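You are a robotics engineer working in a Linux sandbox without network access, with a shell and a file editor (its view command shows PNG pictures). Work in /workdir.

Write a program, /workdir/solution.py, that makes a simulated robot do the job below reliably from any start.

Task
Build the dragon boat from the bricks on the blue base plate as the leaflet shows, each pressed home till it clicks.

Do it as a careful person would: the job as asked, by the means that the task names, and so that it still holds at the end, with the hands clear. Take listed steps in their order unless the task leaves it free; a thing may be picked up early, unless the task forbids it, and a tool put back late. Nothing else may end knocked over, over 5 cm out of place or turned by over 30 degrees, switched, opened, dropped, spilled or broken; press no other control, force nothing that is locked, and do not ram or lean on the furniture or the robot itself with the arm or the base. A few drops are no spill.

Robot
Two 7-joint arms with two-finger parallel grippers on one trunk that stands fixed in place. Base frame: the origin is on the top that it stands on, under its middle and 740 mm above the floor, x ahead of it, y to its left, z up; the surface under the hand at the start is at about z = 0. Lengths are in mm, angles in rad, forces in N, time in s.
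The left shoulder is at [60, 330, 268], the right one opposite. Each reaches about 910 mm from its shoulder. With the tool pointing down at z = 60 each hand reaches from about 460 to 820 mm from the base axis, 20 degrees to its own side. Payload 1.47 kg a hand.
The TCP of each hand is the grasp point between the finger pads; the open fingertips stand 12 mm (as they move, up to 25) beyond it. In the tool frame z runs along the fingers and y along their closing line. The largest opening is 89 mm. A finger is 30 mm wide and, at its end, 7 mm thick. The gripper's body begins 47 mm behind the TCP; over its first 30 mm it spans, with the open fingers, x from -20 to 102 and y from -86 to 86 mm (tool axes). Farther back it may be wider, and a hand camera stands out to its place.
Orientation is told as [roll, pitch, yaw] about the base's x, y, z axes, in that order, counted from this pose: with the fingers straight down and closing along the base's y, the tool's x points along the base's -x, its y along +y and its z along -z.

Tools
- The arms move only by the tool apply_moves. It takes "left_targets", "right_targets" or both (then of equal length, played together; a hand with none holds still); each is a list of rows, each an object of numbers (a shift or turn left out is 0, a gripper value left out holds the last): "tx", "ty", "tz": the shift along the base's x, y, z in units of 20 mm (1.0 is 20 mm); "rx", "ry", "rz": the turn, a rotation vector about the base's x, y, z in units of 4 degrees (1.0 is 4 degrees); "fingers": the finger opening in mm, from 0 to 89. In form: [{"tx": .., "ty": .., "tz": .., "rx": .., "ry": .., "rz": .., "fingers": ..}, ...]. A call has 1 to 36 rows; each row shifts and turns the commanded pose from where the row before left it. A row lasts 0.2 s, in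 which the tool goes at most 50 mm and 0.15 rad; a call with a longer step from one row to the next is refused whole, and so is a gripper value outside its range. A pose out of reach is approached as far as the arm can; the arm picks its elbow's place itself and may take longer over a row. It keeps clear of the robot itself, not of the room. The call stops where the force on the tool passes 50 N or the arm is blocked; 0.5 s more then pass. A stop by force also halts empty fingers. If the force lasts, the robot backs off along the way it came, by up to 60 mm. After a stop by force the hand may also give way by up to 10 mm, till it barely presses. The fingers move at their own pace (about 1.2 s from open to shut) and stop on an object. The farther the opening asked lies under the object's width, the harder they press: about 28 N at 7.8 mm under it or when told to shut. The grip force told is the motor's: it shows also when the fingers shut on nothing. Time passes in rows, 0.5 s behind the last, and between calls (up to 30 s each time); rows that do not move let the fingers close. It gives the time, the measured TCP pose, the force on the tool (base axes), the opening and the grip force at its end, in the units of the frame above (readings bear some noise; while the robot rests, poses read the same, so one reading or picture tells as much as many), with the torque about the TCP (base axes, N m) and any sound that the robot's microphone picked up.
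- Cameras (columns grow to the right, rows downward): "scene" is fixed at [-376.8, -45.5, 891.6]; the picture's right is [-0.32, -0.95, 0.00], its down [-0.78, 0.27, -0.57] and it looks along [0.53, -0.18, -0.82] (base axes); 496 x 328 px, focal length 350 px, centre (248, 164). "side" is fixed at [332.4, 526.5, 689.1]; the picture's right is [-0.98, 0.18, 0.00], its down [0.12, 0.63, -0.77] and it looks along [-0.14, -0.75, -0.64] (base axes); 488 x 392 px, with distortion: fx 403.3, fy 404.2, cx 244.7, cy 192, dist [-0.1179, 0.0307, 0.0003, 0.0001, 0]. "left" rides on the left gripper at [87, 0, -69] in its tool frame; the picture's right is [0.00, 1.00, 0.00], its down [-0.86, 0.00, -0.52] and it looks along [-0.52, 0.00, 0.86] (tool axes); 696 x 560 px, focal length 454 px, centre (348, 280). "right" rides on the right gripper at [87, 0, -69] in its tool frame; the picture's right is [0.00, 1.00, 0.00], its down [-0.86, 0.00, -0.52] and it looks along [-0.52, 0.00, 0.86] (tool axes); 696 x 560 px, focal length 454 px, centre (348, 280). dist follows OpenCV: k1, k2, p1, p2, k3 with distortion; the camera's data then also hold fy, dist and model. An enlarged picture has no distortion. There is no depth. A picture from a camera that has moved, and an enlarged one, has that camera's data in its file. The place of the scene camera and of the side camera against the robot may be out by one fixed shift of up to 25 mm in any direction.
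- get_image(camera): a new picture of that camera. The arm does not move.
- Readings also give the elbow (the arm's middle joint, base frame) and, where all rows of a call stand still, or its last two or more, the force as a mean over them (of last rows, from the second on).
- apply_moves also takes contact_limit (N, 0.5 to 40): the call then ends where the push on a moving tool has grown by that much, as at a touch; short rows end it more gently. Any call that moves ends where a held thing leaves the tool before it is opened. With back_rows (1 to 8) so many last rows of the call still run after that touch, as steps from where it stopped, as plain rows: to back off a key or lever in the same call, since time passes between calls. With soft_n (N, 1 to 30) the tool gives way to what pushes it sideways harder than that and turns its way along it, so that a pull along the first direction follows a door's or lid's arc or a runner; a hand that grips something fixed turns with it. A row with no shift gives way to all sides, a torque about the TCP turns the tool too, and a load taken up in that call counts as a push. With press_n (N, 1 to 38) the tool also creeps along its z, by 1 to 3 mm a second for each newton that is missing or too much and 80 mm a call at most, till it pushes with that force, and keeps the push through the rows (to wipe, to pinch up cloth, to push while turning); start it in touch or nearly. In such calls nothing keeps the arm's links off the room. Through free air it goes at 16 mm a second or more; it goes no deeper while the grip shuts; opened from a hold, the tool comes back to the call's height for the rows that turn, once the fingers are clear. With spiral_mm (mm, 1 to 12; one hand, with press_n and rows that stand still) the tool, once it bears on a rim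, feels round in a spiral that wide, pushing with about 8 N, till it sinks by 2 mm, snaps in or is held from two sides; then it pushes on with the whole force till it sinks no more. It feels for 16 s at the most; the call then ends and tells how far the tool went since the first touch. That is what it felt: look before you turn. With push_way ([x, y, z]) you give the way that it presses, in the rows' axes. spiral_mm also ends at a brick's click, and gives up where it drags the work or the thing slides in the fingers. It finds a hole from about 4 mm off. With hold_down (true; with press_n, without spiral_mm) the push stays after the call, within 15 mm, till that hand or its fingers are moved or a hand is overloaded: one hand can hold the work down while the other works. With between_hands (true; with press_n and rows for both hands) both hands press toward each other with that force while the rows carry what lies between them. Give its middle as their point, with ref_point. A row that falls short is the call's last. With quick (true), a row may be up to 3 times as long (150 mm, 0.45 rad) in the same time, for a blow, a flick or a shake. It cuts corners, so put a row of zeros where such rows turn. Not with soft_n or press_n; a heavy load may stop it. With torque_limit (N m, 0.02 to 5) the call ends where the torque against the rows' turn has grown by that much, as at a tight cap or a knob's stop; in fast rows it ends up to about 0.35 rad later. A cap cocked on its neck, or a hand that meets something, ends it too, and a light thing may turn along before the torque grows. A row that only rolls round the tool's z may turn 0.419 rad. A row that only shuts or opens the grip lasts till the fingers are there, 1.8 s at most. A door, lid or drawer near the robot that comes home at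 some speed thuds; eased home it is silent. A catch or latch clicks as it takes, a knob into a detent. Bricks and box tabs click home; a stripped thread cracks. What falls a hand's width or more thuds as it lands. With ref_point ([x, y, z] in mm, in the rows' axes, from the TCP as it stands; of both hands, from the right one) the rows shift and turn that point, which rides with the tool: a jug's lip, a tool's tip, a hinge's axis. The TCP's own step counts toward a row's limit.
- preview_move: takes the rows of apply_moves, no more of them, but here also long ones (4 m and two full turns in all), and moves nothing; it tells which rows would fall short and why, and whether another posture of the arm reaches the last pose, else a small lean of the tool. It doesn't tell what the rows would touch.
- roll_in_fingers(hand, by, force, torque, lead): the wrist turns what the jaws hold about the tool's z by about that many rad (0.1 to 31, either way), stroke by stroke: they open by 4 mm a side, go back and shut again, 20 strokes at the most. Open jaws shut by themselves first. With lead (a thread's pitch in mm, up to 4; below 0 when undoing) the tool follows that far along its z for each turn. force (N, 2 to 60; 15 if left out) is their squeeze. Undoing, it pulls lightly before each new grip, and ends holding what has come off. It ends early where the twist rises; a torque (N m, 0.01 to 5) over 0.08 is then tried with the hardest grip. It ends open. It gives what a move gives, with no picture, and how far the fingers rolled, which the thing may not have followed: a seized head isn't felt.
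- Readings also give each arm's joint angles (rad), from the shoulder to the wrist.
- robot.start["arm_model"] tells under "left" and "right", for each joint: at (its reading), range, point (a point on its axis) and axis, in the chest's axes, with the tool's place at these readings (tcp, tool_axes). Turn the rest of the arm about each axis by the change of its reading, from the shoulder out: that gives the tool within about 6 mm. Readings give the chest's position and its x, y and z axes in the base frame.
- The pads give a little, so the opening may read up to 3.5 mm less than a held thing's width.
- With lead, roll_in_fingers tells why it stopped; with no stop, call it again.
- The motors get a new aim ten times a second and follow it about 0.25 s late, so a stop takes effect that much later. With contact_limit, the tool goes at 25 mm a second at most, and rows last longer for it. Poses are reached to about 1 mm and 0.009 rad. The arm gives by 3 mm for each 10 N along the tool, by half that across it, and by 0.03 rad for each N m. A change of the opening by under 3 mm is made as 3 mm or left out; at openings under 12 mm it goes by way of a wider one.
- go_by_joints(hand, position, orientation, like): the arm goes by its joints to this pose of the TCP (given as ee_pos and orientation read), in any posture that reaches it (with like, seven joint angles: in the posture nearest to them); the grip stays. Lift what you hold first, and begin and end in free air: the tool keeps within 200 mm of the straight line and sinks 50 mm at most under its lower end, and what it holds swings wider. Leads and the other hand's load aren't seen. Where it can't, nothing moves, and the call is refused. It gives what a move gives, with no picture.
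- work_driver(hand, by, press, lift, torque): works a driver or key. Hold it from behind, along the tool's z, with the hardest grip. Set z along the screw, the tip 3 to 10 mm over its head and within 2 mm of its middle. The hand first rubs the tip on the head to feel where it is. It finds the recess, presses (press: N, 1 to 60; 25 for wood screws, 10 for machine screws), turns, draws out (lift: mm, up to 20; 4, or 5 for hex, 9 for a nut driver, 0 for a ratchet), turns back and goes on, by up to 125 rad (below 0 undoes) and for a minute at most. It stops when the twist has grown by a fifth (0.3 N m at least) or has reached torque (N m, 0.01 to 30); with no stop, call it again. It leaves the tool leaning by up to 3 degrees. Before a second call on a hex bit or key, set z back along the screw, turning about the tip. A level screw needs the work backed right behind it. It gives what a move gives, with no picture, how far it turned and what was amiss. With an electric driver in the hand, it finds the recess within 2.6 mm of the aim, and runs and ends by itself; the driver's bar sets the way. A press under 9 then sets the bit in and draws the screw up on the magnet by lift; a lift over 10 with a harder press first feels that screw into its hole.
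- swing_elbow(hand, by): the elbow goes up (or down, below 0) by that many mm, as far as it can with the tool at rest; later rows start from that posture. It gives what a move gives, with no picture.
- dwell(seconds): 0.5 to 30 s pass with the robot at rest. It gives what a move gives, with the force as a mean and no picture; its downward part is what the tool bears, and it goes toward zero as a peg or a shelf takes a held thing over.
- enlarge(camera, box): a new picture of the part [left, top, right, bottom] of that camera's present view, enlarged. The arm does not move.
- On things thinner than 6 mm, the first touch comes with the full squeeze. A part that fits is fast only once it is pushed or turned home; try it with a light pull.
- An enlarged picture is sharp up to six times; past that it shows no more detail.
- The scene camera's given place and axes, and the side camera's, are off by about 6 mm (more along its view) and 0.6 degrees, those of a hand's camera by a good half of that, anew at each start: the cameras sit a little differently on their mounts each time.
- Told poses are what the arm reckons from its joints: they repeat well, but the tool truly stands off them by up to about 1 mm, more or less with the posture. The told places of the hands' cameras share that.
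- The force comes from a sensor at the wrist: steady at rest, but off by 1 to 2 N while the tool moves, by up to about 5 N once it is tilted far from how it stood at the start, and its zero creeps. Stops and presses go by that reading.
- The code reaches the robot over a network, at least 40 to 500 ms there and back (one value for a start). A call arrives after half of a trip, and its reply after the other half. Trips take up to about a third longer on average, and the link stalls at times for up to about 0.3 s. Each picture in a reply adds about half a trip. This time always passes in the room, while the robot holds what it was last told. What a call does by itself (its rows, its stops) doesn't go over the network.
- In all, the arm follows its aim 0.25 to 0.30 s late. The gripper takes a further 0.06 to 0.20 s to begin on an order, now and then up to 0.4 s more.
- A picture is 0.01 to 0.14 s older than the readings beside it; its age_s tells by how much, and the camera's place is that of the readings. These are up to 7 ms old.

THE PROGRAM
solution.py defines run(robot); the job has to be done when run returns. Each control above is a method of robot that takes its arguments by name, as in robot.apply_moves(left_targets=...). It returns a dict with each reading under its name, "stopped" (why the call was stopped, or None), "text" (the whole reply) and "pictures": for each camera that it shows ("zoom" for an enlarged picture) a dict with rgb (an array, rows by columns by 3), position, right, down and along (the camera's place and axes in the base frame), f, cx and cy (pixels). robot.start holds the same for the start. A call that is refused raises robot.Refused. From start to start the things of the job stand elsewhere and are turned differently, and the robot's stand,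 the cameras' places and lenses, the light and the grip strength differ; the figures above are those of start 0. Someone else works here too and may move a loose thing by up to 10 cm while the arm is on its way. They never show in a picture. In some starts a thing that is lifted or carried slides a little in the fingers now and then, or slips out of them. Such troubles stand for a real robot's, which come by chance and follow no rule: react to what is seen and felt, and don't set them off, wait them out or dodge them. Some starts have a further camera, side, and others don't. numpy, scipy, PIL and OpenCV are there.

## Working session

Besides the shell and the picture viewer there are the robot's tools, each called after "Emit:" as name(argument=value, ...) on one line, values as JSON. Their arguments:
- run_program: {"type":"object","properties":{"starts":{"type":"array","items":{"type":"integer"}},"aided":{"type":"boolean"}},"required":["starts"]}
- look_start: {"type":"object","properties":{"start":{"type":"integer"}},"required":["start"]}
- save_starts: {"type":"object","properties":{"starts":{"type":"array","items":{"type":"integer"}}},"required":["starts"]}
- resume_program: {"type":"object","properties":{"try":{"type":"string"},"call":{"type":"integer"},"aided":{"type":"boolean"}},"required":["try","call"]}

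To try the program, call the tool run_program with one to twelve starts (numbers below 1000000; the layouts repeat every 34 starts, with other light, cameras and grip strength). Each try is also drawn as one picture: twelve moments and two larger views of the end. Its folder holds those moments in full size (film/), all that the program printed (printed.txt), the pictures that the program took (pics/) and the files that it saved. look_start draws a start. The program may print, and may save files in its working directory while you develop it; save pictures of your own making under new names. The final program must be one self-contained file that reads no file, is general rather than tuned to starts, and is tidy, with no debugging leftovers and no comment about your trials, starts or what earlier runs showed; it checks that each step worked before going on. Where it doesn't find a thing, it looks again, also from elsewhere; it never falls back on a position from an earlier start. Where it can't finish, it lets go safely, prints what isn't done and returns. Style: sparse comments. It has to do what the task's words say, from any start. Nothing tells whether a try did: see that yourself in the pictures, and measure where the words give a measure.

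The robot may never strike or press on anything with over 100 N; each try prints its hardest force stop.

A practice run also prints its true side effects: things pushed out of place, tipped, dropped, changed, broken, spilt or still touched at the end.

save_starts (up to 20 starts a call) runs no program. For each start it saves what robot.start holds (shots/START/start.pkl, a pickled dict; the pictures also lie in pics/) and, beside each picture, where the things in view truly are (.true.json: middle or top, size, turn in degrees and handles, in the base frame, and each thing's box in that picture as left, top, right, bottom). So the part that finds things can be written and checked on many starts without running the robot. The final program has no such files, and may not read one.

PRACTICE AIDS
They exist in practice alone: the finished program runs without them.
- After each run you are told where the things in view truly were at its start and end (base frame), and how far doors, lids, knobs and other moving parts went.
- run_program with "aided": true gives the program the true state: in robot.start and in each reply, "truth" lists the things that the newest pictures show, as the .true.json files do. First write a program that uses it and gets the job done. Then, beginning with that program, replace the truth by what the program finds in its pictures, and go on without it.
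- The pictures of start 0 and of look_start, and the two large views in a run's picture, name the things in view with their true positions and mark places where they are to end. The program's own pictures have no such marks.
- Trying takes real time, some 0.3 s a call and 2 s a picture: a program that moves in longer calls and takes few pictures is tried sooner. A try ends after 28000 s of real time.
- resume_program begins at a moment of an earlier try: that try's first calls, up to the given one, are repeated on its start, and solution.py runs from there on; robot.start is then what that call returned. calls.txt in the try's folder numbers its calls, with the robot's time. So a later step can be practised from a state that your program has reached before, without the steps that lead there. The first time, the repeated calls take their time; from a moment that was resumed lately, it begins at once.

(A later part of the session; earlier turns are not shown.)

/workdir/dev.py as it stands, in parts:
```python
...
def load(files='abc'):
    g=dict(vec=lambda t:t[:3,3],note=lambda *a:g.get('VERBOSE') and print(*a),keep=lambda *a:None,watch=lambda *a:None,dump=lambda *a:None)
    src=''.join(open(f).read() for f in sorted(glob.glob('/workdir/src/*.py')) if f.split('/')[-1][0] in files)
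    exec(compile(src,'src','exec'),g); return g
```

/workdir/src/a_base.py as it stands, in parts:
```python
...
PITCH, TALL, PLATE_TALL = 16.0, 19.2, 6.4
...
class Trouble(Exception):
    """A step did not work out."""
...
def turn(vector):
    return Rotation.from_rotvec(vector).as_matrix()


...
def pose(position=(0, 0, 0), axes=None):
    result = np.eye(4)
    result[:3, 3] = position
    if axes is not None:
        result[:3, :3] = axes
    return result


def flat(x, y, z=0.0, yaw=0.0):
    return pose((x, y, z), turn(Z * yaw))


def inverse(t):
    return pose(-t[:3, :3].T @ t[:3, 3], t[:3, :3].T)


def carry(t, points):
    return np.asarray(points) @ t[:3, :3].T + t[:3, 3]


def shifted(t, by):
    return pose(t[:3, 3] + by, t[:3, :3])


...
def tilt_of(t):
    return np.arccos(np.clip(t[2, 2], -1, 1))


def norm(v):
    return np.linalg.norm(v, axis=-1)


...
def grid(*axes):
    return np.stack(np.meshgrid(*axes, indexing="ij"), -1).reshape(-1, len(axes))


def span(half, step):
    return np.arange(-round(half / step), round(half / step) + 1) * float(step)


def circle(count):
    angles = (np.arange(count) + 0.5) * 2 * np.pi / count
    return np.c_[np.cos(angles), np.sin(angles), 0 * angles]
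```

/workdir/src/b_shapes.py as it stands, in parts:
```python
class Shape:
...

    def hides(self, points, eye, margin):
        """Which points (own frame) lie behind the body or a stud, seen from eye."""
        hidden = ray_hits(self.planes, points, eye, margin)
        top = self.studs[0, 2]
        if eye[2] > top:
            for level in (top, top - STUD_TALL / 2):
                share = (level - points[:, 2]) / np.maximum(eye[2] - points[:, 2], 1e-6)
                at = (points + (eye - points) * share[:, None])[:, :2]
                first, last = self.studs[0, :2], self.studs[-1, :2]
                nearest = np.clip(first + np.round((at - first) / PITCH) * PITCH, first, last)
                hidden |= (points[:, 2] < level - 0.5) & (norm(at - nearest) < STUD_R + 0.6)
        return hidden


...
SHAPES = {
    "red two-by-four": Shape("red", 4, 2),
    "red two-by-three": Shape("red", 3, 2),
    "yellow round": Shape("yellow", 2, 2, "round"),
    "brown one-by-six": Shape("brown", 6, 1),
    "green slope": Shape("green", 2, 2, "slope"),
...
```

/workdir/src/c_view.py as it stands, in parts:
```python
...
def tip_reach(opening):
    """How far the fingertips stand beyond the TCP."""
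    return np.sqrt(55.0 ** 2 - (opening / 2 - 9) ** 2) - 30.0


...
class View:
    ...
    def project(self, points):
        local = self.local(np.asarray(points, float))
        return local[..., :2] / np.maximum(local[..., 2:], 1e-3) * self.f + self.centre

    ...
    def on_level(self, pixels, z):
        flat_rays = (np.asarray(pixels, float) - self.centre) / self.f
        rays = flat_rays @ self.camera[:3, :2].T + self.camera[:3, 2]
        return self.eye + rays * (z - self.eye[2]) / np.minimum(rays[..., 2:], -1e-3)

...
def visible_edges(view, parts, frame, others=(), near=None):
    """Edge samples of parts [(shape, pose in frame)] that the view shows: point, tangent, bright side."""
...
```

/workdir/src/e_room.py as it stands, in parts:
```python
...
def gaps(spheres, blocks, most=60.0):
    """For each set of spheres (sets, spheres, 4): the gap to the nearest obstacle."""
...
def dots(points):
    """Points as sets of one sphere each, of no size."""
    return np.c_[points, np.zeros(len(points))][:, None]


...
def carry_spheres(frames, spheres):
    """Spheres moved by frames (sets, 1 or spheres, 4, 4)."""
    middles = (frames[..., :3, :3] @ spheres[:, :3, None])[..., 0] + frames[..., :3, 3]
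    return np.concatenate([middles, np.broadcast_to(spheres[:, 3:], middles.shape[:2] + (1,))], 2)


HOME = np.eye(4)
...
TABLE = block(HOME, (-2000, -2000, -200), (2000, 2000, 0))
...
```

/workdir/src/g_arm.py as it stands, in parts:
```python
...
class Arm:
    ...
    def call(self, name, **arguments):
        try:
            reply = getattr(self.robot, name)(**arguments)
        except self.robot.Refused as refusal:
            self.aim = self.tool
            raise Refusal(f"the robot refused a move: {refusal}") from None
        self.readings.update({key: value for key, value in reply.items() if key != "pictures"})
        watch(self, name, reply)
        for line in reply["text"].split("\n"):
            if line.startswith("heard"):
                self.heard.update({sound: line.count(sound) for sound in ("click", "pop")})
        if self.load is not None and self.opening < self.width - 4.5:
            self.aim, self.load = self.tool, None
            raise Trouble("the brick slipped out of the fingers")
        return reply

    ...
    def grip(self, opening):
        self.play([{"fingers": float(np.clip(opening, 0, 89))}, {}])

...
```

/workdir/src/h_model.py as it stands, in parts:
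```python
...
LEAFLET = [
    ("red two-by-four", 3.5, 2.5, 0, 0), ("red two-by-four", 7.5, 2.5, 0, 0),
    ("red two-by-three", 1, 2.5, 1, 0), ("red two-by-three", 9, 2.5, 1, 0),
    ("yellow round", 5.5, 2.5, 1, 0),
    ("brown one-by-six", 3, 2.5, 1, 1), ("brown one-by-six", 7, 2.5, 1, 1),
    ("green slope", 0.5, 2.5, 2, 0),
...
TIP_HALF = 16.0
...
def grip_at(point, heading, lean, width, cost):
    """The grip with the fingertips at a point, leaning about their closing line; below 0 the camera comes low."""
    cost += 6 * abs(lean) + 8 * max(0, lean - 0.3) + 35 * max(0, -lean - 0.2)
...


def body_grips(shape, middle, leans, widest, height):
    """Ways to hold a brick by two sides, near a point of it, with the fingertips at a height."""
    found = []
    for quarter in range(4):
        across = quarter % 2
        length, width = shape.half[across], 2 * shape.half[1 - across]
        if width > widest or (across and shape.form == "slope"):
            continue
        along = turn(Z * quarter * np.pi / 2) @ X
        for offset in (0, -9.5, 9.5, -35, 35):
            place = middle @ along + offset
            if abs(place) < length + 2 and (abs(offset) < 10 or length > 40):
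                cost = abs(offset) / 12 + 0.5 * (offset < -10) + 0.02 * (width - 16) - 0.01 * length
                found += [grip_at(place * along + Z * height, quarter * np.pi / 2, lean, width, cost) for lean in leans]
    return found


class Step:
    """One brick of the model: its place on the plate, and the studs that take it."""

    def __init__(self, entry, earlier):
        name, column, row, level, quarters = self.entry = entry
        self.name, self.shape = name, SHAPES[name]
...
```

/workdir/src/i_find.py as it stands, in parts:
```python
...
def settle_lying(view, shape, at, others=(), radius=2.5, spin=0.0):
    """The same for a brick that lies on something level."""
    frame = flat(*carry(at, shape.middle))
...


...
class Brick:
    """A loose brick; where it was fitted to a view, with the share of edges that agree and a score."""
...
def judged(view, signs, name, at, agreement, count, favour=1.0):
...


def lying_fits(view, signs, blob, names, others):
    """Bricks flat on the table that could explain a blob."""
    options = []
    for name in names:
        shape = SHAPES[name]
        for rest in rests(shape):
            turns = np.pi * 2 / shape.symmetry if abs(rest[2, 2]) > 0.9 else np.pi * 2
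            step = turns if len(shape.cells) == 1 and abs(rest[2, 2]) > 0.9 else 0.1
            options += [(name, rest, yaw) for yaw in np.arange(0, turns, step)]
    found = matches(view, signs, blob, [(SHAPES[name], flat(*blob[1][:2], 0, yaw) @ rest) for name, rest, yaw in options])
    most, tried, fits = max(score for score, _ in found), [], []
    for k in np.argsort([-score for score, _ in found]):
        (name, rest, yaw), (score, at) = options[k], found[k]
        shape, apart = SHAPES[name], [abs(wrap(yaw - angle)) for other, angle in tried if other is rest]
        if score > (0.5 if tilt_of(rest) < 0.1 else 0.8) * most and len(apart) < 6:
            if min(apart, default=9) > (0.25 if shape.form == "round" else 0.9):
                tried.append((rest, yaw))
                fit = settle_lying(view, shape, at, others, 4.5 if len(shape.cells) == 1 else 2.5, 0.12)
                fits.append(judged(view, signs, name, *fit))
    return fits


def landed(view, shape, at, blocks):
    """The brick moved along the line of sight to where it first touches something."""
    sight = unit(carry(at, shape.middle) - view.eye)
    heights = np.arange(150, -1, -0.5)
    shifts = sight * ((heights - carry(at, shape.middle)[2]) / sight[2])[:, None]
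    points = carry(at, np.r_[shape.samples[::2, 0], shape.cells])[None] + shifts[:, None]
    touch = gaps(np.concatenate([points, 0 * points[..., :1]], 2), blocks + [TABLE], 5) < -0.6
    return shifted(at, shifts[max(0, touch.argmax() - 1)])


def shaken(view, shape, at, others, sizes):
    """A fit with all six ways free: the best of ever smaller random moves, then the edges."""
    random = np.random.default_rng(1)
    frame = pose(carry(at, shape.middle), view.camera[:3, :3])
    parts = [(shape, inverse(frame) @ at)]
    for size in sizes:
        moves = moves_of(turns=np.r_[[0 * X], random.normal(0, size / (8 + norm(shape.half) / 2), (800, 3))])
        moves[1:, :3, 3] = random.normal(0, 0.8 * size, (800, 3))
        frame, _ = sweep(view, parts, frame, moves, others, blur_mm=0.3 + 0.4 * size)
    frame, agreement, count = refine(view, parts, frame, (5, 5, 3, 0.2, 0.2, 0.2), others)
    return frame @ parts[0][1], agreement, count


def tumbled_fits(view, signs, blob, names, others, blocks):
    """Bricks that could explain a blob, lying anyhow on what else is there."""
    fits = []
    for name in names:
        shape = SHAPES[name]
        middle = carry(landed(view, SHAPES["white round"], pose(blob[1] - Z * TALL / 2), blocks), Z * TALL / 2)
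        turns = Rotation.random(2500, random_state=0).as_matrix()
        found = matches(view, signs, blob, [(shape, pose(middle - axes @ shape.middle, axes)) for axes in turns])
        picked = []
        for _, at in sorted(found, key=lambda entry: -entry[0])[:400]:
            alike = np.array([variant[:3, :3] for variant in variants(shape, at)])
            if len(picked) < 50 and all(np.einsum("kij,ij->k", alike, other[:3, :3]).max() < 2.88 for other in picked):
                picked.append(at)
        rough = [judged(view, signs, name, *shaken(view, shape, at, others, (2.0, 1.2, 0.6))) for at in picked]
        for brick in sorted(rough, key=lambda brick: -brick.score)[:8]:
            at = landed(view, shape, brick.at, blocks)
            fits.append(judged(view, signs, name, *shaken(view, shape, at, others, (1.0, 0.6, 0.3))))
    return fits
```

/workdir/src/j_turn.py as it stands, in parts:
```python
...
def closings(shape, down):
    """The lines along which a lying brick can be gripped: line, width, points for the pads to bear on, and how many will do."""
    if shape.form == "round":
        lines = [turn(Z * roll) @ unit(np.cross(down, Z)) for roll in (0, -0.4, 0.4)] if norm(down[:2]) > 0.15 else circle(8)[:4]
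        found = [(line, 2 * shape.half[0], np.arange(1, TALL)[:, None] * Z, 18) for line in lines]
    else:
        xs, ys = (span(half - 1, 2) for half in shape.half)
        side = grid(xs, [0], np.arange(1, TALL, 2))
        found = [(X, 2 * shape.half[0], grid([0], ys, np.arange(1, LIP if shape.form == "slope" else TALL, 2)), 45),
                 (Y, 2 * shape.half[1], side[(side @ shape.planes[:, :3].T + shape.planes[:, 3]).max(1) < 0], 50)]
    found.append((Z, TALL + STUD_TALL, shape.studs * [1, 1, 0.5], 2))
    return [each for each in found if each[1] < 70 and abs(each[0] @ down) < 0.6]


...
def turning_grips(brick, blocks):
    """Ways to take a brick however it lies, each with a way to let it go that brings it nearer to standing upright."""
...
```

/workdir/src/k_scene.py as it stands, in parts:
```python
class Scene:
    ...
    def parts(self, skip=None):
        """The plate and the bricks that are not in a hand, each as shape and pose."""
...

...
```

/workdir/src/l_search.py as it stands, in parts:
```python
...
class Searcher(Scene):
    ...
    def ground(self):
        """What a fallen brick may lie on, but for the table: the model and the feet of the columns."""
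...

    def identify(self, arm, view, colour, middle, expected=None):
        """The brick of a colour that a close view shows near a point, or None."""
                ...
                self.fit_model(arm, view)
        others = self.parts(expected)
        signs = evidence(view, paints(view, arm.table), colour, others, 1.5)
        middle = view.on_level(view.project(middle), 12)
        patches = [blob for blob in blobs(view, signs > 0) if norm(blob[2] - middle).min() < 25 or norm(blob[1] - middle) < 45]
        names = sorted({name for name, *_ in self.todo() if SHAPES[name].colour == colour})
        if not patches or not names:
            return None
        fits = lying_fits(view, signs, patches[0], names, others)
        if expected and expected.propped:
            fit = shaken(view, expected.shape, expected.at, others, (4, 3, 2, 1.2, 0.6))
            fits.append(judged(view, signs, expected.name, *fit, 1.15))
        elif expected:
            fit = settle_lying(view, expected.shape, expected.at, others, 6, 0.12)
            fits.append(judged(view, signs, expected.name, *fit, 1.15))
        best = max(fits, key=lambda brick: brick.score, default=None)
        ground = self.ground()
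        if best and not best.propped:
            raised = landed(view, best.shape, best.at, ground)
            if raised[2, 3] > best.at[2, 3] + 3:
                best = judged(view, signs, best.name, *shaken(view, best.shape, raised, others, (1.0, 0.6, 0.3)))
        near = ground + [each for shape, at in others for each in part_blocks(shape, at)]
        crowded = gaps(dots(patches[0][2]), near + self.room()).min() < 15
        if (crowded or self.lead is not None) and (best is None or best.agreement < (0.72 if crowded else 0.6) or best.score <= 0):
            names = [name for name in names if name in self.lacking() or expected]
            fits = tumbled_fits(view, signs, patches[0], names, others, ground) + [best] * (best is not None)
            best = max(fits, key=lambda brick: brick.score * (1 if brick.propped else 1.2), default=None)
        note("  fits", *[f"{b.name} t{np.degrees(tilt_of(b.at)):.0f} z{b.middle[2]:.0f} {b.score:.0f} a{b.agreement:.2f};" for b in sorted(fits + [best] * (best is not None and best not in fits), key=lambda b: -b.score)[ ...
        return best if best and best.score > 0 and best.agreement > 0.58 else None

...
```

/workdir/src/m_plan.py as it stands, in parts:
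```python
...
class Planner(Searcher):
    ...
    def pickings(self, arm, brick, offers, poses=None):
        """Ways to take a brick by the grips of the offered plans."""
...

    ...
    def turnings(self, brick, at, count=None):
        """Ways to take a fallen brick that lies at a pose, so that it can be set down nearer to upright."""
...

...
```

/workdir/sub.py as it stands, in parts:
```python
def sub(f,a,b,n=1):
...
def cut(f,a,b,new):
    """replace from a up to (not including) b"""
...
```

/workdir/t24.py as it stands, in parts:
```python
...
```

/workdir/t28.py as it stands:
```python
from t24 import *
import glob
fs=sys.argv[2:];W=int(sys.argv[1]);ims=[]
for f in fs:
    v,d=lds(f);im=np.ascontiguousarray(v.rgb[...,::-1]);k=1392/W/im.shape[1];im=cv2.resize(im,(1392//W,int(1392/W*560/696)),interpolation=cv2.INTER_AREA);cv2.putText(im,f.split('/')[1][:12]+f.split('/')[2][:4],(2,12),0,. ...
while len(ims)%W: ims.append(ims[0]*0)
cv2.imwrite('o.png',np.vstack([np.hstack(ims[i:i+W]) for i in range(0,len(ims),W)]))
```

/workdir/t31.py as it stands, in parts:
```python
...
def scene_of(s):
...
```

```bash
cd /workdir && cat src/a_base.py src/e_room.py; cat dev.py devv.py | head -60
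```

```text
"""Build the brick dragon boat on the blue base plate."""
from collections import Counter
from contextlib import suppress

import cv2
import numpy as np
from scipy.spatial import ConvexHull
from scipy.spatial.transform import Rotation

PITCH, TALL, PLATE_TALL = 16.0, 19.2, 6.4
STUD_TALL, STUD_R, BORE_R = 4.2, 4.65, 2.95
PLAY, BEVEL, LIP, WALL = 0.1, 0.15, 7.05, 2.8
DOWN = np.diag([-1.0, 1.0, -1.0])
X, Y, Z = np.eye(3)


class Trouble(Exception):
    """A step did not work out."""


class Blocked(Trouble):
    """The arm could not go where it was sent."""


class Refusal(Blocked):
    """The robot would not begin a move."""


def turn(vector):
    return Rotation.from_rotvec(vector).as_matrix()


def turn_of(matrix):
    return Rotation.from_matrix(matrix[:3, :3]).as_rotvec()


def pose(position=(0, 0, 0), axes=None):
    result = np.eye(4)
    result[:3, 3] = position
    if axes is not None:
        result[:3, :3] = axes
    return result


def flat(x, y, z=0.0, yaw=0.0):
    return pose((x, y, z), turn(Z * yaw))


def inverse(t):
    return pose(-t[:3, :3].T @ t[:3, 3], t[:3, :3].T)


def carry(t, points):
    return np.asarray(points) @ t[:3, :3].T + t[:3, 3]


def shifted(t, by):
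    return pose(t[:3, 3] + by, t[:3, :3])


def yaw_of(t):
    return np.arctan2(t[1, 0], t[0, 0])


def tilt_of(t):
    return np.arccos(np.clip(t[2, 2], -1, 1))


def norm(v):
    return np.linalg.norm(v, axis=-1)


def unit(v):
    return v / np.maximum(norm(v), 1e-9)[..., None]


def wrap(angle, period=2 * np.pi):
    return (angle + period / 2) % period - period / 2


def grid(*axes):
    return np.stack(np.meshgrid(*axes, indexing="ij"), -1).reshape(-1, len(axes))


def span(half, step):
    return np.arange(-round(half / step), round(half / step) + 1) * float(step)


def circle(count):
    angles = (np.arange(count) + 0.5) * 2 * np.pi / count
    return np.c_[np.cos(angles), np.sin(angles), 0 * angles]




def block(frame, low, high, radius=0.0):
    """An obstacle: a box whose outline is grown by radius round its z."""
    low, high = np.array(low, float), np.array(high, float)
    return frame @ pose((low + high) / 2), (high - low) / 2, radius


def rod(start, end, radius, cap=0.7):
    along = unit(np.subtract(end, start))
    side = unit(np.cross(along, X if abs(along[0]) < 0.9 else Y))
    frame = pose(start, np.c_[side, np.cross(along, side), along])
    return block(frame, -Z * radius * cap, Z * (norm(np.subtract(end, start)) + radius * cap), radius)


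def part_blocks(shape, at, exact=False):
    """A brick as obstacles: one hull, or its body and each stud."""
    half, radius = (np.zeros(2), shape.half[0]) if shape.form == "round" else (shape.half, 0.0)
    blocks = [block(at, np.r_[-half, 0], np.r_[half, shape.tall + (0 if exact else STUD_TALL)], radius)]
    return blocks + [block(at, stud - Z * STUD_TALL, stud, STUD_R) for stud in shape.studs if exact]


def gaps(spheres, blocks, most=60.0):
    """For each set of spheres (sets, spheres, 4): the gap to the nearest obstacle."""
    flat_spheres = spheres.reshape(-1, 4).astype(np.float32)
    result = np.full(len(flat_spheres), most, np.float32)
    lows, highs = (flat_spheres[:, :3].T + sign * (flat_spheres[:, 3] + most) for sign in (-1, 1))
    for frame, half, radius in blocks:
        extent = np.abs(frame[:3, :3]) @ (half + [radius, radius, 0])
        near = (lows < (frame[:3, 3] + extent)[:, None]) & (highs > (frame[:3, 3] - extent)[:, None])
        near = np.flatnonzero(near[0] & near[1] & near[2])
        if len(near):
            out = np.abs((flat_spheres[near, :3] - frame[:3, 3]) @ frame[:3, :3]) - half
            across = norm(out[:, :2].clip(0)) + out[:, :2].max(1).clip(None, 0) - radius
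            gap = np.hypot(across.clip(0), out[:, 2].clip(0)) + np.maximum(across, out[:, 2]).clip(None, 0)
            result[near] = np.minimum(result[near], gap - flat_spheres[near, 3])
    return result.reshape(spheres.shape[:2]).min(1)


def dots(points):
    """Points as sets of one sphere each, of no size."""
    return np.c_[points, np.zeros(len(points))][:, None]


def beads(start, end, radius):
    """Spheres (x, y, z, radius) that fill a rod."""
    count = int(np.ceil(norm(np.subtract(end, start)) / radius * 1.2)) + 1
    return np.linspace(np.r_[start, radius], np.r_[end, radius], count)


def link_rods(chain):
    """The arm's links as rods: the link, both ends and the radius. The two arms are mirror images."""
    shoulder, _, upper, elbow, wrist, _, flange = chain.points
    axes = chain.axes * -np.sign(shoulder[1])
    forearm = axes[4] * np.sign(axes[4] @ (wrist - elbow))
    knee = wrist - forearm * (forearm @ (wrist - elbow))
    crown = flange - chain.tool[:3, 2] * 97
    middle = shoulder + 0.45 * (upper - shoulder)
    return [
        (1, shoulder, shoulder + 85 * axes[1], 50),
        (1, shoulder + 85 * axes[1], middle + 75 * axes[1], 50),
        (2, middle, upper, 48),
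        (2, elbow, elbow - 60 * axes[3], 52),
        (3, elbow - 60 * axes[3], knee + 70 * forearm - 45 * axes[3], 48),
        (4, knee + 55 * forearm, wrist - 110 * forearm, 50),
        (4, wrist - 110 * forearm - 12 * axes[5], wrist - 38 * axes[5], 48),
        (5, wrist + 15 * axes[5], crown, 46),
        (5, crown, flange, 43),
    ]


def hand_spheres(opening):
    """Spheres round the fingers, the gripper's body and the camera, in the tool frame."""
    inner, tip = opening / 2, tip_reach(opening)
    fingers = [(x, inner + 3.3, tip - z, 4.2) for x in (-11.8, -4, 4, 11.8) for z in (4.2, 11)]
    fingers += [(x, inner + 6, tip - z, 8.5) for x in (-7.5, 7.5) for z in (21, 32)]
    half = np.r_[fingers, beads((0, inner + 12, tip - 46), (0, 40 + 0.68 * inner, tip - 70), 16),
                 [(0, 32, -68, 23), (12, 20, -88, 32), (-8, 20, -88, 32), (0, 16, -122, 40)]]
    extras = [(0, 0, -68, 23), (92, 0, -78, 23), (-42, 0, -100, 24)]
    return np.r_[half, half * [1, -1, 1, 1], extras, beads((72, 0, -98), (45, 0, -118), 12)]


def carry_spheres(frames, spheres):
    """Spheres moved by frames (sets, 1 or spheres, 4, 4)."""
    middles = (frames[..., :3, :3] @ spheres[:, :3, None])[..., 0] + frames[..., :3, 3]
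    return np.concatenate([middles, np.broadcast_to(spheres[:, 3:], middles.shape[:2] + (1,))], 2)


HOME = np.eye(4)
MAST = [block(HOME, (0, 0, 0), (0, 0, 45), 51), block(HOME, (0, 0, 0), (0, 0, 80), 42),
        block(HOME, (-115, -34, 75), (78, 34, 118)), rod((0, 0, 105), (-135, -28, 700), 25, 0),
        block(HOME, (-215, -120, 640), (-45, 80, 900))]
TABLE = block(HOME, (-2000, -2000, -200), (2000, 2000, 0))


OWN_MARGIN, OTHER_MARGIN = 30.0, 55.0


def stand_blocks(shoulder, margin=0.0):
    """An arm's column with its foot and plug."""
    foot = flat(*shoulder[:2])
    return [block(foot, (0, 0, 0), (0, 0, 300 + margin), 52 + margin), block(foot, (0, 0, 0), (0, 0, 12), 65),
            block(foot, (-92, -32, 0), (0, 32, 55))]
import glob,pickle
def load(files='abc'):
    g=dict(vec=lambda t:t[:3,3],note=lambda *a:g.get('VERBOSE') and print(*a),keep=lambda *a:None,watch=lambda *a:None,dump=lambda *a:None)
    src=''.join(open(f).read() for f in sorted(glob.glob('/workdir/src/*.py')) if f.split('/')[-1][0] in files)
    exec(compile(src,'src','exec'),g); return g
import dev,pickle,time,sys
globals().update(dev.load('abcdefghijklmnop'))
np.set_printoptions(precision=2,suppress=True,linewidth=200)
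MOUNT0=pose([87,0,-69],np.array([[0,1,0],[-0.8556,0,-0.5176],[-0.5176,0,0.8556]]).T)
def camof(p):
    return pose(p['position'],Rotation.from_matrix(np.c_[p['right'],p['down'],p['along']]).as_matrix())
def toolof(last,h): return pose(last[h+'_ee_pos'],Rotation.from_euler('xyz',last[h+'_orientation']).as_matrix()@DOWN)
def mk(d):
    return View(d['pic'],camof(d['pic']),toolof(d['last'],d['hand']),d['last'][d['hand']+'_opening'])
NAMES={'red two-by-four brick':'red two-by-four','red two-by-three brick':'red two-by-three','yellow round brick':'yellow round','brown one-by-six brick':'brown one-by-six','green two-by-two sloped brick':'green slope','green two-by-two brick':'green two-by-two','green two-by-three brick':'green two-by-three','orange two-by-two sloped brick':'orange slope','white round brick':'white round'}
def draw(v,sets,box=None,k=3):
    im=cv2.resize(v.rgb[...,::-1],None,fx=k,fy=k,interpolation=cv2.INTER_CUBIC)
    for e,c in zip(sets,[(0,255,0),(0,255,255),(255,0,255),(255,255,0)]*5):
        for u in (v.project(e[:,0] if e.ndim==3 else e)+.5)*k-.5:
            if abs(u).max()<1e4: cv2.circle(im,(int(round(u[0]*16)),int(round(u[1]*16))),16,c,-1,cv2.LINE_AA,4)
    if box: im=im[box[1]*k:box[3]*k,box[0]*k:box[2]*k]
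    return im
def ld(f):
    d=pickle.load(open(f,'rb'))
    return View(dict(rgb=d['rgb'],f=d['f'],cx=d['centre'][0]+.5,cy=d['centre'][1]+.5),d['camera'],d['tool'],d['opening']),d
```

```bash
cd /workdir && python t28.py 4 runs/043_start144/s022* runs/043_start144/s025* runs/043_start137/s044* runs/043_start137/s042* runs/043_start155/s044* runs/043_start155/s042* runs/043_start147/s025* runs/043_start150/s028*; python - <<'E'
import pickle
for f in ['runs/043_start144/s022_zoom.pkl','runs/043_start137/s044_zoom.pkl','runs/043_start155/s044_zoom.pkl']:
    d=pickle.load(open(f,'rb'));print([(t['name'][:18],t['centre'],t.get('tilt')) for t in d['truth'] if t.get('tilt') or 'four' in t['name'] or 'plate' in t['name']][:5])
E
grep -n -A32 'INJECT' runs/043_start147/log.txt | tr -s ' ' | cut -c1-170
```

```text
[('blue base plate', [355.0, -21.0, 5.0], 0), ('red two-by-four br', [370.0, -44.0, 22.0], 0), ('red two-by-four br', [114.0, 236.0, 12.0], 0)]
[('blue base plate', [297.0, 54.0, 5.0], 0), ('red two-by-four br', [297.0, 22.0, 18.0], 0), ('red two-by-four br', [297.0, 86.0, 18.0], 0), ('red two-by-three b', [297.0, 126.0, 37.0], 1), ('green two-by-two s', [298.0, 134.0, 56.0], 1)]
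[('blue base plate', [438.0, 139.0, 5.0], 0), ('red two-by-four br', [426.0, 109.0, 18.0], 0), ('red two-by-four br', [449.0, 169.0, 18.0], 0), ('white round brick', [478.0, 81.0, 8.0], 90)]
179:INJECT yellow round [337.2 30.7 134.1]
180-TROUBLE the brick slipped out of the fingers
181- go right [0.7 0.1 0. 1. 0. 1.89 0. ]
182- dump 22 out
183- dump 23 zoomplate
184-plate [336.12 30.59 -0.18 0.13 -0.05 126.22] [0.87, 0.73] (np.float64(0.5833668984116421), np.float64(0.023851636516470237), np.float64(0.0)) True
185- dump 24 zoom
186-model [ 0.02 -0.01 -0.21 -0.03 -0.28 -0. ] 0.62 13.91
187- fits yellow round t2 z39 24 a0.88; yellow round t2 z39 24 a0.88; yellow round t3 z39 24 a0.88;
188-found yellow round [ 336.51 30.43 29.71 -1.13 -3.04 -143.78] 0.88
189-model [-0.01 -0. 0.01 -0.03 -0.27 0. ] 0.68 13.91
190-TURN yellow round right 2.90 31.80 [345.3 26.53 62.77 47.09 168.52 -5.52] [174.55 2.09 44.88 175.54 34.92 -6.95] (array([ 0., 0., -1.]), array([ 0., 0., -1.]))
191- go right [ 0.99 0.11 -0.03 2.2 -0.13 0.87 -1.56]
192-model [-1.06 -0.19 0.28 0.09 -0.2 -0.11] 0.82 0.48
193- fits yellow round t3 z38 30 a0.92; yellow round t180 z14 1 a0.62; yellow round t180 z14 1 a0.50;
194-brick [-0.12 0.92 -1.58 0.12 0.02 -0.14] 0.92
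195-grip 31.60 27.5
196-load [-0.03 0.05 0.13 0.1 -0. 0.06] 0.89 31.60
197- go right [ 1.2 -0.16 0. 2.56 0.08 0.8 0.75]
198-load [-0.01 -0.03 0.01 -0.12 -0.01 -0.06] 0.87 31.60
199- ! right apply_moves t=317 ['heard: click'] stopped in row 3 (right hand): the force on the tool changed by as much as was asked; the commanded pose now l [175.8 2.8 
200-down [185.39 6.84 25.11 -0.09 -0.49 89.96] [0.3 0.2 0. ]
201-STEP yellow round right 1.65 [ 0. 0. 31.57 0. 180. 0. ]
202- go right [ 1.21 -0.15 0. 2.61 0. 0.68 1.22]
203- fits yellow round t90 z16 -1 a0.28; yellow round t90 z16 -1 a0.28; yellow round t180 z14 -1 a0.28;
204- dump 25 moved
205-TROUBLE the brick is not as it was seen before
206- go right [1.4 0.1 0. 1. 0. 1.89 0. ]
207- dump 26 out
208- dump 27 zoomplate
209-plate [185.53 7.15 -0.79 0.08 -0.03 0.04] [0.71, 0.87] (np.float64(0.5445197079190174), np.float64(0.030764731410026603), np.float64(0.0)) True
210- dump 28 zoom
211-model [ 0. -0.21 -1.09 0.05 -0.1 0.02] 0.74 -125.79
```

View /workdir/o.png

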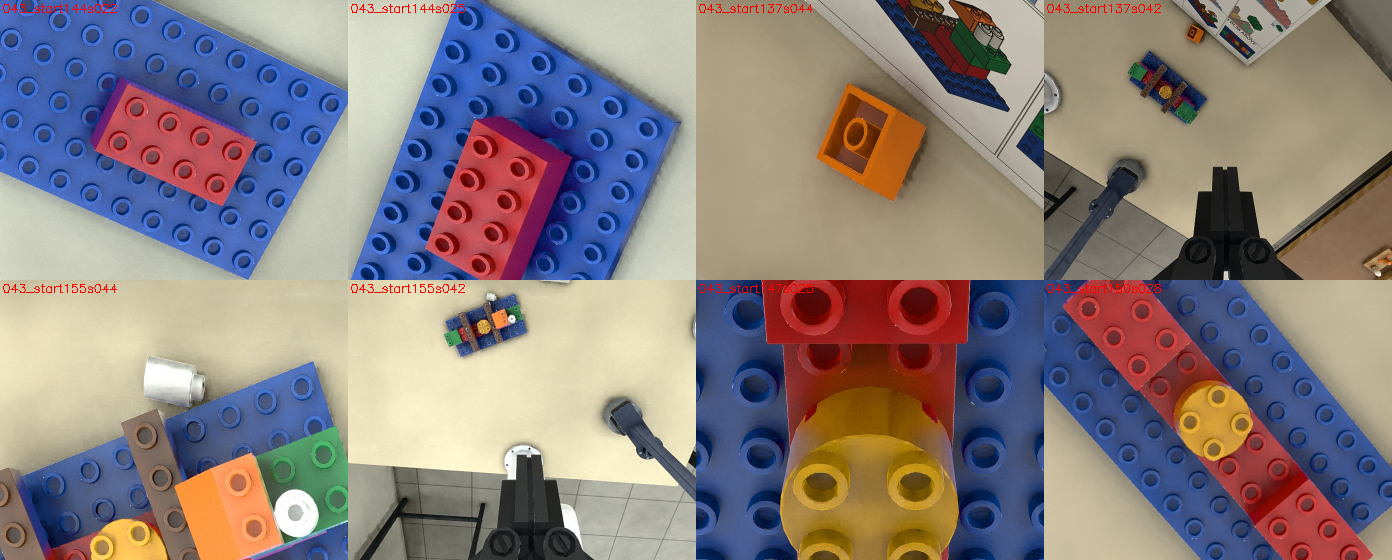

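```bash
cd /workdir && cat t31.py | head -30; cat > t39.py <<'E'
from t35 import *
def job2(f):
    v,d=lds(f);s=int(f.split('start')[1].split('/')[0])%34;J=scene_of(s);S=d['state'];J.leaflet,J.plate=S['leaflet'],S['plate'];J.done=[]
    for e in S['done']: J.done.append(Step([x for x in LEAFLET if x==e][0],J.done))
    J.loose=[Brick(n,at) for n,at in S['loose']];J.plate_known=True;a=J.arms[0];a.table=d['table'];return v,d,J,a
if __name__=='__main__':
  for f,col in (('runs/043_start137/s044_zoom.pkl','orange'),('runs/043_start155/s044_zoom.pkl','white')):
    v,d,J,a=job2(f);b=J.identify(a,v,col,v.on_level(v.size/2,12));J.loose.append(b)
    print(b.middle,carry(inverse(J.leaflet),b.middle),-b.at[2,:3],[a.chain.shoulder for a in J.arms])
    offers=J.turnings(b,b.at);print(len(offers),[(round(o.cost,1),o.grip.width,(b.at@o.grip.tool)[:3,2].round(1).tolist()) for o in offers[:6]])
    print([len(J.pickings(a,b,offers,[b.at])) for a in J.arms])
    free=turning_grips(b,[]);print('free',len(free),sorted({(round(g.cost),g.width) for g in free})[:8])
E
python t39.py
```

```text
from t30 import *
PAL=np.array([(0,0,255),(0,140,255),(0,255,255),(0,255,0),(255,80,0),(40,70,130),(255,255,255),(90,90,90)],np.uint8)
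def scene_of(s):
    st=pickle.load(open(f'shots/{s%34}/start.pkl','rb'));J=Planner(FakeRobot(st));from_truth(J,ov.truth(s%34));return J
def tones_of(run):
    s=int(run.split('start')[1]);J=scene_of(s);T={}
    for f in sorted(glob.glob(f'{run}/s*_leaf.pkl')):
        v,d=lds(f);T[d['side']]=table_tone(v,J)
    return J,T
if __name__=='__main__':
  ims=[]
  for f in sys.argv[1:]:
    J,T=tones_of(f.rsplit('/',1)[0]);v,d=lds(f);print(f,T[d['side']],np.median(v.rgb.reshape(-1,3),0),v.size)
    for im in (v.rgb[...,::-1],PAL[paints(v,T[d['side']])]): ims.append(cv2.resize(im,(348,280),interpolation=cv2.INTER_AREA))
  ims+=[ims[0]*0]*(-len(ims)%4);cv2.imwrite('o.png',np.vstack([np.hstack(ims[i:i+4]) for i in range(0,len(ims),4)]))
[453.8   83.92   8.39] [  57.67 -121.38    8.39] [ 0.65 -0.    0.76] [array([ 59.8, 329.8, 268. ]), array([  59.8, -330.2,  268. ])]
0 []
[0, 0]
free 376 [(18, np.float64(31.8)), (19, np.float64(31.8)), (20, np.float64(31.8)), (21, np.float64(31.8)), (30, np.float64(31.8)), (31, np.float64(31.8)), (32, np.float64(31.8)), (33, np.float64(31.8))]
[478.27  85.12   7.87] [  12.42 -146.22    7.87] [-0.  1. -0.] [array([ 59.77, 329.82, 268.1 ]), array([  60.03, -330.18,  268.1 ])]
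0 []
[0, 0]
free 186 [(12, np.float64(15.8)), (13, np.float64(15.8)), (14, np.float64(15.8)), (31, np.float64(15.8)), (32, np.float64(15.8)), (33, np.float64(15.8)), (33, 23.4), (34, np.float64(15.8))]
```

```bash
cd /workdir && cp -r src src_043 && python - <<'E'
from sub import *
# bite
sub('src/h_model.py','''        along = turn(Z * quarter * np.pi / 2) @ X
        for offset in (0, -9.5, 9.5, -35, 35):
            place = middle @ along + offset
            if abs(place) < length + 2 and (abs(offset) < 10 or length > 40):
                cost = abs(offset) / 12 + 0.5 * (offset < -10) + 0.02 * (width - 16) - 0.01 * length
                found += [grip_at(place * along + Z * height, quarter * np.pi / 2, lean, width, cost) for lean in leans]
    return found
''','''        along = turn(Z * quarter * np.pi / 2) @ X
        side = grid(span(length - 1, 1) * (shape.form != "round"), np.arange(1, TALL)) @ np.array([along, Z])
        side = side[shape.holds(side)]
        for offset, lean in grid([0, -9.5, 9.5, -35, 35], leans):
            place = middle @ along + offset
            if abs(place) < length + 2 and (abs(offset) < 10 or length > 40):
                cost = abs(offset) / 12 + 0.5 * (offset < -10) + 0.02 * (width - 16) - 0.01 * length
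                grip = grip_at(place * along + Z * height, quarter * np.pi / 2, lean, width, cost)
                x, _, z = carry(inverse(grip.tool), side).T
                bite = np.minimum(TIP_HALF - np.abs(x), tip_reach(width) - z).max()
                grip.cost += 12 * np.exp(-bite / 2.5)
                found += [grip] * bool(bite > 4)
    return found
''')
sub('src/b_shapes.py','''    def hides(self''','''    def holds(self, points):
        return (points @ self.planes[:, :3].T + self.planes[:, 3]).max(1) < 0

    def hides(self''')
sub('src/j_turn.py','side[(side @ shape.planes[:, :3].T + shape.planes[:, 3]).max(1) < 0]','side[shape.holds(side)]')
# slip
sub('src/g_arm.py','''            self.aim, self.load = self.tool, None
            raise Trouble("the brick slipped out of the fingers")
''','''            load, self.load, self.aim = self.load, None, self.tool
            self.call("dwell", seconds=1.5)
            if self.opening < 5:
                raise Trouble("the brick slipped out of the fingers")
            self.load, self.width = load, self.opening + 2
            raise Trouble("the brick shifted in the fingers")
''')
# levels
sub('src/i_find.py','''def lying_fits(view, signs, blob, names, others):
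    """Bricks flat on the table that could explain a blob."""
    options = []
''','''def lying_fits(view, signs, blob, names, others, level):
    """Bricks that could explain a blob, lying flat at a level."""
    options, place = [], view.on_level(view.project(blob[1]), 12 + level)[:2]
''')
sub('src/i_find.py','flat(*blob[1][:2], 0, yaw) @ rest','flat(*place, level, yaw) @ rest')
sub('src/i_find.py','''def landed(view, shape, at, blocks):''','''def gap_under(shape, ats, blocks):
    """For each pose of a brick: its gap to the table or to what lies on it."""
    points = np.r_[shape.samples[::2, 0], shape.cells]
    return gaps(carry_spheres(np.array(ats)[:, None], dots(points)[:, 0]), blocks + [TABLE], 5)


def landed(view, shape, at, blocks):''')
cut('src/i_find.py','''    shifts = sight * ((heights''','''def shaken(''','''    ats = [shifted(at, sight * way) for way in (heights - carry(at, shape.middle)[2]) / sight[2]]
    return ats[max(0, (gap_under(shape, ats, blocks) < -0.6).argmax() - 1)]


def level_at(view, point, blocks):
    """How high the ground is under a brick that is seen in line with a point."""
    return max(0, landed(view, SHAPES["white round"], pose(point - Z * TALL / 2), blocks)[2, 3])


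''')
sub('src/i_find.py','''        middle = carry(landed(view, SHAPES["white round"], pose(blob[1] - Z * TALL / 2), blocks), Z * TALL / 2)
''','')
sub('src/i_find.py','''    fits = []
    for name in names:
        shape = SHAPES[name]
        turns =''','''    fits, middle = [], view.on_level(view.project(blob[1]), level_at(view, blob[1], blocks) + TALL / 2)
    for name in names:
        shape = SHAPES[name]
        turns =''')
cut('src/l_search.py','''        fits = lying_fits(view, signs, patches[0], names, others)''','''        near = ground +''','''        ground, levels = self.ground(), [0]
        for point in [patches[0][1], *patches[0][2][::len(patches[0][2]) // 5 + 1]]:
            level = level_at(view, (point + patches[0][1]) / 2, ground)
            levels += [level] * all(abs(level - other) > 3.5 for other in levels)
        fits = [brick for level in levels for brick in lying_fits(view, signs, patches[0], names, others, level)
                if -2.6 < gap_under(brick.shape, [brick.at], ground)[0] < 2]
        if expected and expected.propped:
            fit = shaken(view, expected.shape, expected.at, others, (4, 3, 2, 1.2, 0.6))
            fits.append(judged(view, signs, expected.name, *fit, 1.15))
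        elif expected:
            fit = settle_lying(view, expected.shape, expected.at, others, 6, 0.12)
            fits.append(judged(view, signs, expected.name, *fit, 1.15))
        best = max(fits, key=lambda brick: brick.score * (1 if brick.propped else 1.1), default=None)
        if best and best.propped:
            best = judged(view, signs, best.name, *shaken(view, best.shape, best.at, others, (1.0, 0.6, 0.3)))
''')
E
cat sub.py; sed -n '/def identify/,/def study/p' src/l_search.py; cat > t40.py <<'E'
from t39 import *
C=[('144/s022','red'),('144/s025','red'),('144/s038','red'),('144/s061','red'),('137/s044','orange'),('155/s044','white'),('147/s024','yellow'),('150/s028','yellow'),('155/s030','green'),('155/s034','green'),('155/s035','green')]
ims=[]
for c,col in C:
    f=glob.glob('runs/043_start'+c+'*')[0];v,d,J,a=job2(f);J.loose=[b for b in J.loose if not(b.shape.colour==col and norm(v.project(b.middle)-v.size/2)<300)]
    t=min([t for t in d['truth'] if col in t['name']],key=lambda t:norm(v.project(np.array(t['centre'],float))-v.size/2))
    L=[];G['note']=lambda *a:L.append(' '.join(map(str,a[1:]))) if 'fits' in a[0] else None
    t0=time.time();r=J.identify(a,v,col,v.on_level(v.size/2,12))
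    print(c,'true',t['centre'],t['tilt'],'|',None if r is None else (carry(r.at,Z*11.7).round(),round(np.degrees(tilt_of(r.at)))),'%.0fs'%(time.time()-t0),L and L[0].replace('two-by-','').replace(col+' ',''))
    im=np.ascontiguousarray(v.rgb[...,::-1])
    if r:
        for p in v.project(visible_edges(v,[(r.shape,r.at)],HOME,J.parts())[:,0]): cv2.circle(im,tuple(p.round().astype(int).tolist()),2,(255,255,255),-1)
    ims.append(cv2.resize(im,(348,280),interpolation=cv2.INTER_AREA))
ims+=[ims[0]*0]*(-len(ims)%4);cv2.imwrite('o.png',np.vstack([np.hstack(ims[i:i+4]) for i in range(0,len(ims),4)]))
E
python t40.py
```

```text
def sub(f,a,b,n=1):
    f='/workdir/'+f;s=open(f).read();assert s.count(a)>=1,(f,a);open(f,'w').write(s.replace(a,b) if n==0 else s.replace(a,b,n))
def cut(f,a,b,new):
    """replace from a up to (not including) b"""
    f='/workdir/'+f;s=open(f).read();i=s.index(a);j=s.index(b,i+1) if b else len(s);open(f,'w').write(s[:i]+new+s[j:])
    def identify(self, arm, view, colour, middle, expected=None):
        """The brick of a colour that a close view shows near a point, or None."""
        if self.plate_known and norm((self.plate[:3, 3] - middle)[:2]) < 150:
            if view.shows(carry(self.plate, PLATE.studs)).sum() > 12:
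                self.fit_model(arm, view)
        others = self.parts(expected)
        signs = evidence(view, paints(view, arm.table), colour, others, 1.5)
        middle = view.on_level(view.project(middle), 12)
        patches = [blob for blob in blobs(view, signs > 0) if norm(blob[2] - middle).min() < 25 or norm(blob[1] - middle) < 45]
        names = sorted({name for name, *_ in self.todo() if SHAPES[name].colour == colour})
        if not patches or not names:
            return None
        ground, levels = self.ground(), [0]
        for point in [patches[0][1], *patches[0][2][::len(patches[0][2]) // 5 + 1]]:
            level = level_at(view, (point + patches[0][1]) / 2, ground)
            levels += [level] * all(abs(level - other) > 3.5 for other in levels)
        fits = [brick for level in levels for brick in lying_fits(view, signs, patches[0], names, others, level)
                if -2.6 < gap_under(brick.shape, [brick.at], ground)[0] < 2]
        if expected and expected.propped:
            fit = shaken(view, expected.shape, expected.at, others, (4, 3, 2, 1.2, 0.6))
            fits.append(judged(view, signs, expected.name, *fit, 1.15))
        elif expected:
            fit = settle_lying(view, expected.shape, expected.at, others, 6, 0.12)
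            fits.append(judged(view, signs, expected.name, *fit, 1.15))
        best = max(fits, key=lambda brick: brick.score * (1 if brick.propped else 1.1), default=None)
        if best and best.propped:
            best = judged(view, signs, best.name, *shaken(view, best.shape, best.at, others, (1.0, 0.6, 0.3)))
        near = ground + [each for shape, at in others for each in part_blocks(shape, at)]
        crowded = gaps(dots(patches[0][2]), near + self.room()).min() < 15
        if (crowded or self.lead is not None) and (best is None or best.agreement < (0.72 if crowded else 0.6) or best.score <= 0):
            names = [name for name in names if name in self.lacking() or expected]
            fits = tumbled_fits(view, signs, patches[0], names, others, ground) + [best] * (best is not None)
            best = max(fits, key=lambda brick: brick.score * (1 if brick.propped else 1.2), default=None)
        note("  fits", *[f"{b.name} t{np.degrees(tilt_of(b.at)):.0f} z{b.middle[2]:.0f} {b.score:.0f} a{b.agreement:.2f};" for b in sorted(fits + [best] * (best is not None and best not in fits), key=lambda b: -b.score)[:3]])
        return best if best and best.score > 0 and best.agreement > 0.58 else None

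    def study(self, arm, view, colour, middle):
144/s022 true [370.0, -44.0, 22.0] 0 | (array([370., -44.,  22.]), 0) 2s four t0 z20 34 a0.79; four t0 z20 34 a0.79; three t0 z20 17 a0.76;
144/s025 true [370.0, -44.0, 22.0] 0 | (array([369., -45.,  22.]), 0) 3s four t0 z20 42 a0.87; four t0 z20 41 a0.86; three t0 z20 18 a0.81;
144/s038 true [370.0, -44.0, 22.0] 0 | (array([370., -45.,  22.]), 0) 3s four t0 z20 44 a0.91; four t0 z20 42 a0.89; three t0 z20 24 a0.91;
144/s061 true [370.0, -44.0, 22.0] 0 | None 8s four t63 z35 4 a0.51; four t109 z42 -0 a0.29; four t86 z45 0 a0.53;
137/s044 true [452.0, 83.0, 6.0] 140 | (array([454.,  83.,   7.]), 140) 2s slope t140 z8 15 a0.80; slope t180 z14 2 a0.42; slope t180 z14 2 a0.42;
155/s044 true [478.0, 81.0, 8.0] 90 | (array([477.,  84.,   8.]), 90) 3s round t90 z8 7 a0.77; round t90 z8 5 a0.68; round t90 z8 5 a0.68;
147/s024 true [337.0, 31.0, 40.0] 2 | (array([336.,  31.,  41.]), 3) 5s round t3 z39 24 a0.88; round t0 z39 21 a0.81; round t0 z39 21 a0.81;
150/s028 true [256.0, 83.0, 40.0] 3 | (array([257.,  84.,  41.]), 3) 5s round t3 z39 25 a0.90; round t0 z39 20 a0.78; round t180 z43 0 a0.36;
155/s030 true [413.0, 70.0, 79.0] 7 | None 12s three t135 z97 3 a0.47; three t86 z67 2 a0.41; three t133 z96 1 a0.38;
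155/s034 true [251.0, -10.0, 24.0] 90 | (array([251., -11.,  24.]), 90) 2s three t90 z24 19 a0.86; three t90 z24 5 a0.45; three t180 z14 -1 a0.23;
155/s035 true [416.0, 78.0, 57.0] 0 | None 0s []
```

```bash
cd /workdir && python t28.py 3 runs/043_start144/s061* runs/043_start155/s030* runs/043_start155/s029* runs/043_start155/s034* runs/043_start155/s035* runs/043_start155/s036*; grep -n -A75 'INJECT green two-by-three' runs/043_start155/log.txt | grep -v -e ' go ' -e model | tr -s ' ' | cut -c1-190
```

```text
392:INJECT green two-by-three [416.9 79.1 172.1]
393-TROUBLE the brick slipped out of the fingers
395- dump 27 out
396- dump 28 zoomplate
397-plate [ 436.98 141.08 0.23 -0.13 0.27 -111.31] [0.8, 0.49] (np.float64(0.4828916470982892), np.float64(0.04808229900480823), np.float64(0.0)) True
398- dump 29 zoom
400- fits green two-by-three t89 z93 6 a0.59; green two-by-three t171 z81 5 a0.51; green two-by-three t167 z87 2 a0.41;
401-found green two-by-three [407.73 72.39 92.64 83.77 58.04 -85.62] 0.59
403-TURN green two-by-three left 8.28 31.80 [398.25 47.41 111.76 -90.32 132.53 19.18] [ 467.57 575.23 38.96 -29.66 -110.68 -19.38] (array([ 0., 0., -1.]), array([ 0., 0., -1.]))
406- fits green two-by-three t135 z97 3 a0.47; green two-by-three t98 z92 2 a0.40; green two-by-three t97 z92 1 a0.40;
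407- dump 30 moved
408-TROUBLE the brick is not as it was seen before
410- dump 31 out
411- dump 32 zoomplate
412-plate [ 435.43 138.59 0.41 -0.3 0.24 -111.13] [0.84, 0.48] (np.float64(0.42719074730262374), np.float64(0.052454512879722894), np.float64(0.0)) True
413- dump 33 zoom
415- fits green two-by-three t173 z79 11 a0.65; green two-by-three t180 z14 3 a0.48; green two-by-three t90 z24 -2 a0.22;
416-found green two-by-three [ 409.77 69.8 88.75 -144.56 -99.12 -8.62] 0.65
418-TURN green two-by-three right 27.16 31.80 [414.48 81.66 102.49 139.6 95.92 -21.56] [250.59 -30.07 50.28 -86.82 -86.82 -55.97] (array([-1., 0., -0.]), array([-1., 0., -0.]))
420- fits green two-by-three t173 z77 16 a0.74; green two-by-three t90 z24 -1 a0.31; green two-by-three t180 z14 -1 a0.20;
421-brick [-0.33 3.24 1.94 -0.33 -0.04 0.09] 0.74
422-grip 31.60 28.1
423-LOAD [ 0.46 0.11 -0.6 0.24 -0.01 0.21] 0.54 31.60
424- kept 41
426-LOAD [-0.06 -0.04 0.06 -0.01 0.04 0.02] 0.55 31.60
427- kept 42
428- ! right apply_moves t=915 [] stopped in row 5 (right hand): the force on the tool changed by as much as was asked; the commanded pose now l [250.9 -30.1 38. ] 31.60
429-down [250.91 -18.32 24.25 -69.47 -69.33 -69.08] [-0.4 0.4 1.4]
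430-TURN green two-by-three right 8.68 31.80 [250.9 9.17 44.73 114.67 114.7 -23.24] [ 184.43 122.96 39.49 -29.46 -109.95 -19.53] (array([ 0., 0., -1.]), array([ 0., 0., -1.]))
432- fits green two-by-three t90 z24 19 a0.86; green two-by-three t90 z24 6 a0.45; green two-by-three t90 z24 5 a0.45;
433-brick [ -0.09 -0.26 19. -179.99 0. 0. ] 0.86
434- dump 34 moved
435-TROUBLE the brick is not as it was seen before
436-TURN green two-by-three left 8.57 31.80 [ 250.65 -26.81 44.65 -114.71 114.67 23.25] [ 441.2 602.61 39.49 -29.46 -109.95 -19.53] (array([ 0., 0., -1.]), array([ 0., 0., -1.]))
438- fits green two-by-three t90 z25 36 a0.95; green two-by-three t90 z25 31 a0.95; green two-by-three t90 z25 13 a0.71;
439-brick [ 0.73 0.07 -1.94 0.06 0. 0. ] 0.95
440-grip 31.60 28.1
441-load [ 0.66 0.01 -0.6 -0.05 -0.38 0.06] 0.88 31.60
443-load [-0. -0.04 -0.07 -0.04 0.08 -0.06] 0.80 31.60
444- ! left apply_moves t=968 [] stopped in row 5 (left hand): the force on the tool changed by as much as was asked; the commanded pose now li [440.8 602.6 26.3] 31.60
445-down [422.76 612.82 0.3 0. -0.12 -29.73] [0.5 0.3 0.6]
446-STEP green two-by-three left 1.52 [ -8. 0. 31.57 180. -0. 0. ]
448- fits green two-by-three t0 z10 41 a0.91; green two-by-three t0 z10 36 a0.91; green two-by-three t180 z12 -1 a0.33;
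449-brick [ 0.27 -0.12 0.5 0. -0. -0.13] 0.91
450-grip 31.60 27.6
451-load [ 0.91 0.03 0.07 0.08 -0.51 0.16] 0.82 31.60
453-load [ 0.13 0.01 -0.14 -0.11 0.07 -0.09] 0.83 31.60
455-load [ 0.11 -0. -0.13 0.22 0.11 0.11] 0.83 31.60
456- error [-0.93 -0.63 27.91 0.08 -0.26 -0.2 ] 0.81
457- kept 43
458-load [-0.08 0.03 0.11 -0.17 0. -0.15] 0.83 31.60
459- error [-0.73 -0.45 6.8 -0.05 -0.38 -0.02] 0.86
460- kept 44
461-align 0 [0.08 0.03 0. ] [ 0.1 -0.1 0.2]
462-load [ 0.06 -0.02 -0.05 0.06 0.03 0.09] 0.80 31.60
463- error [ 0.14 0.05 5.86 -0.13 0.05 -0.12] 0.83
464- kept 45
465-touch 4.67 [-0.07 -0.03 -2.6 ]
466-load [ 0.03 0.04 -0.04 -0. 0.02 -0.07] 0.78 31.60
467- error [ 0.12 -0.02 3.26 -0.13 0. -0.08] 0.84
```

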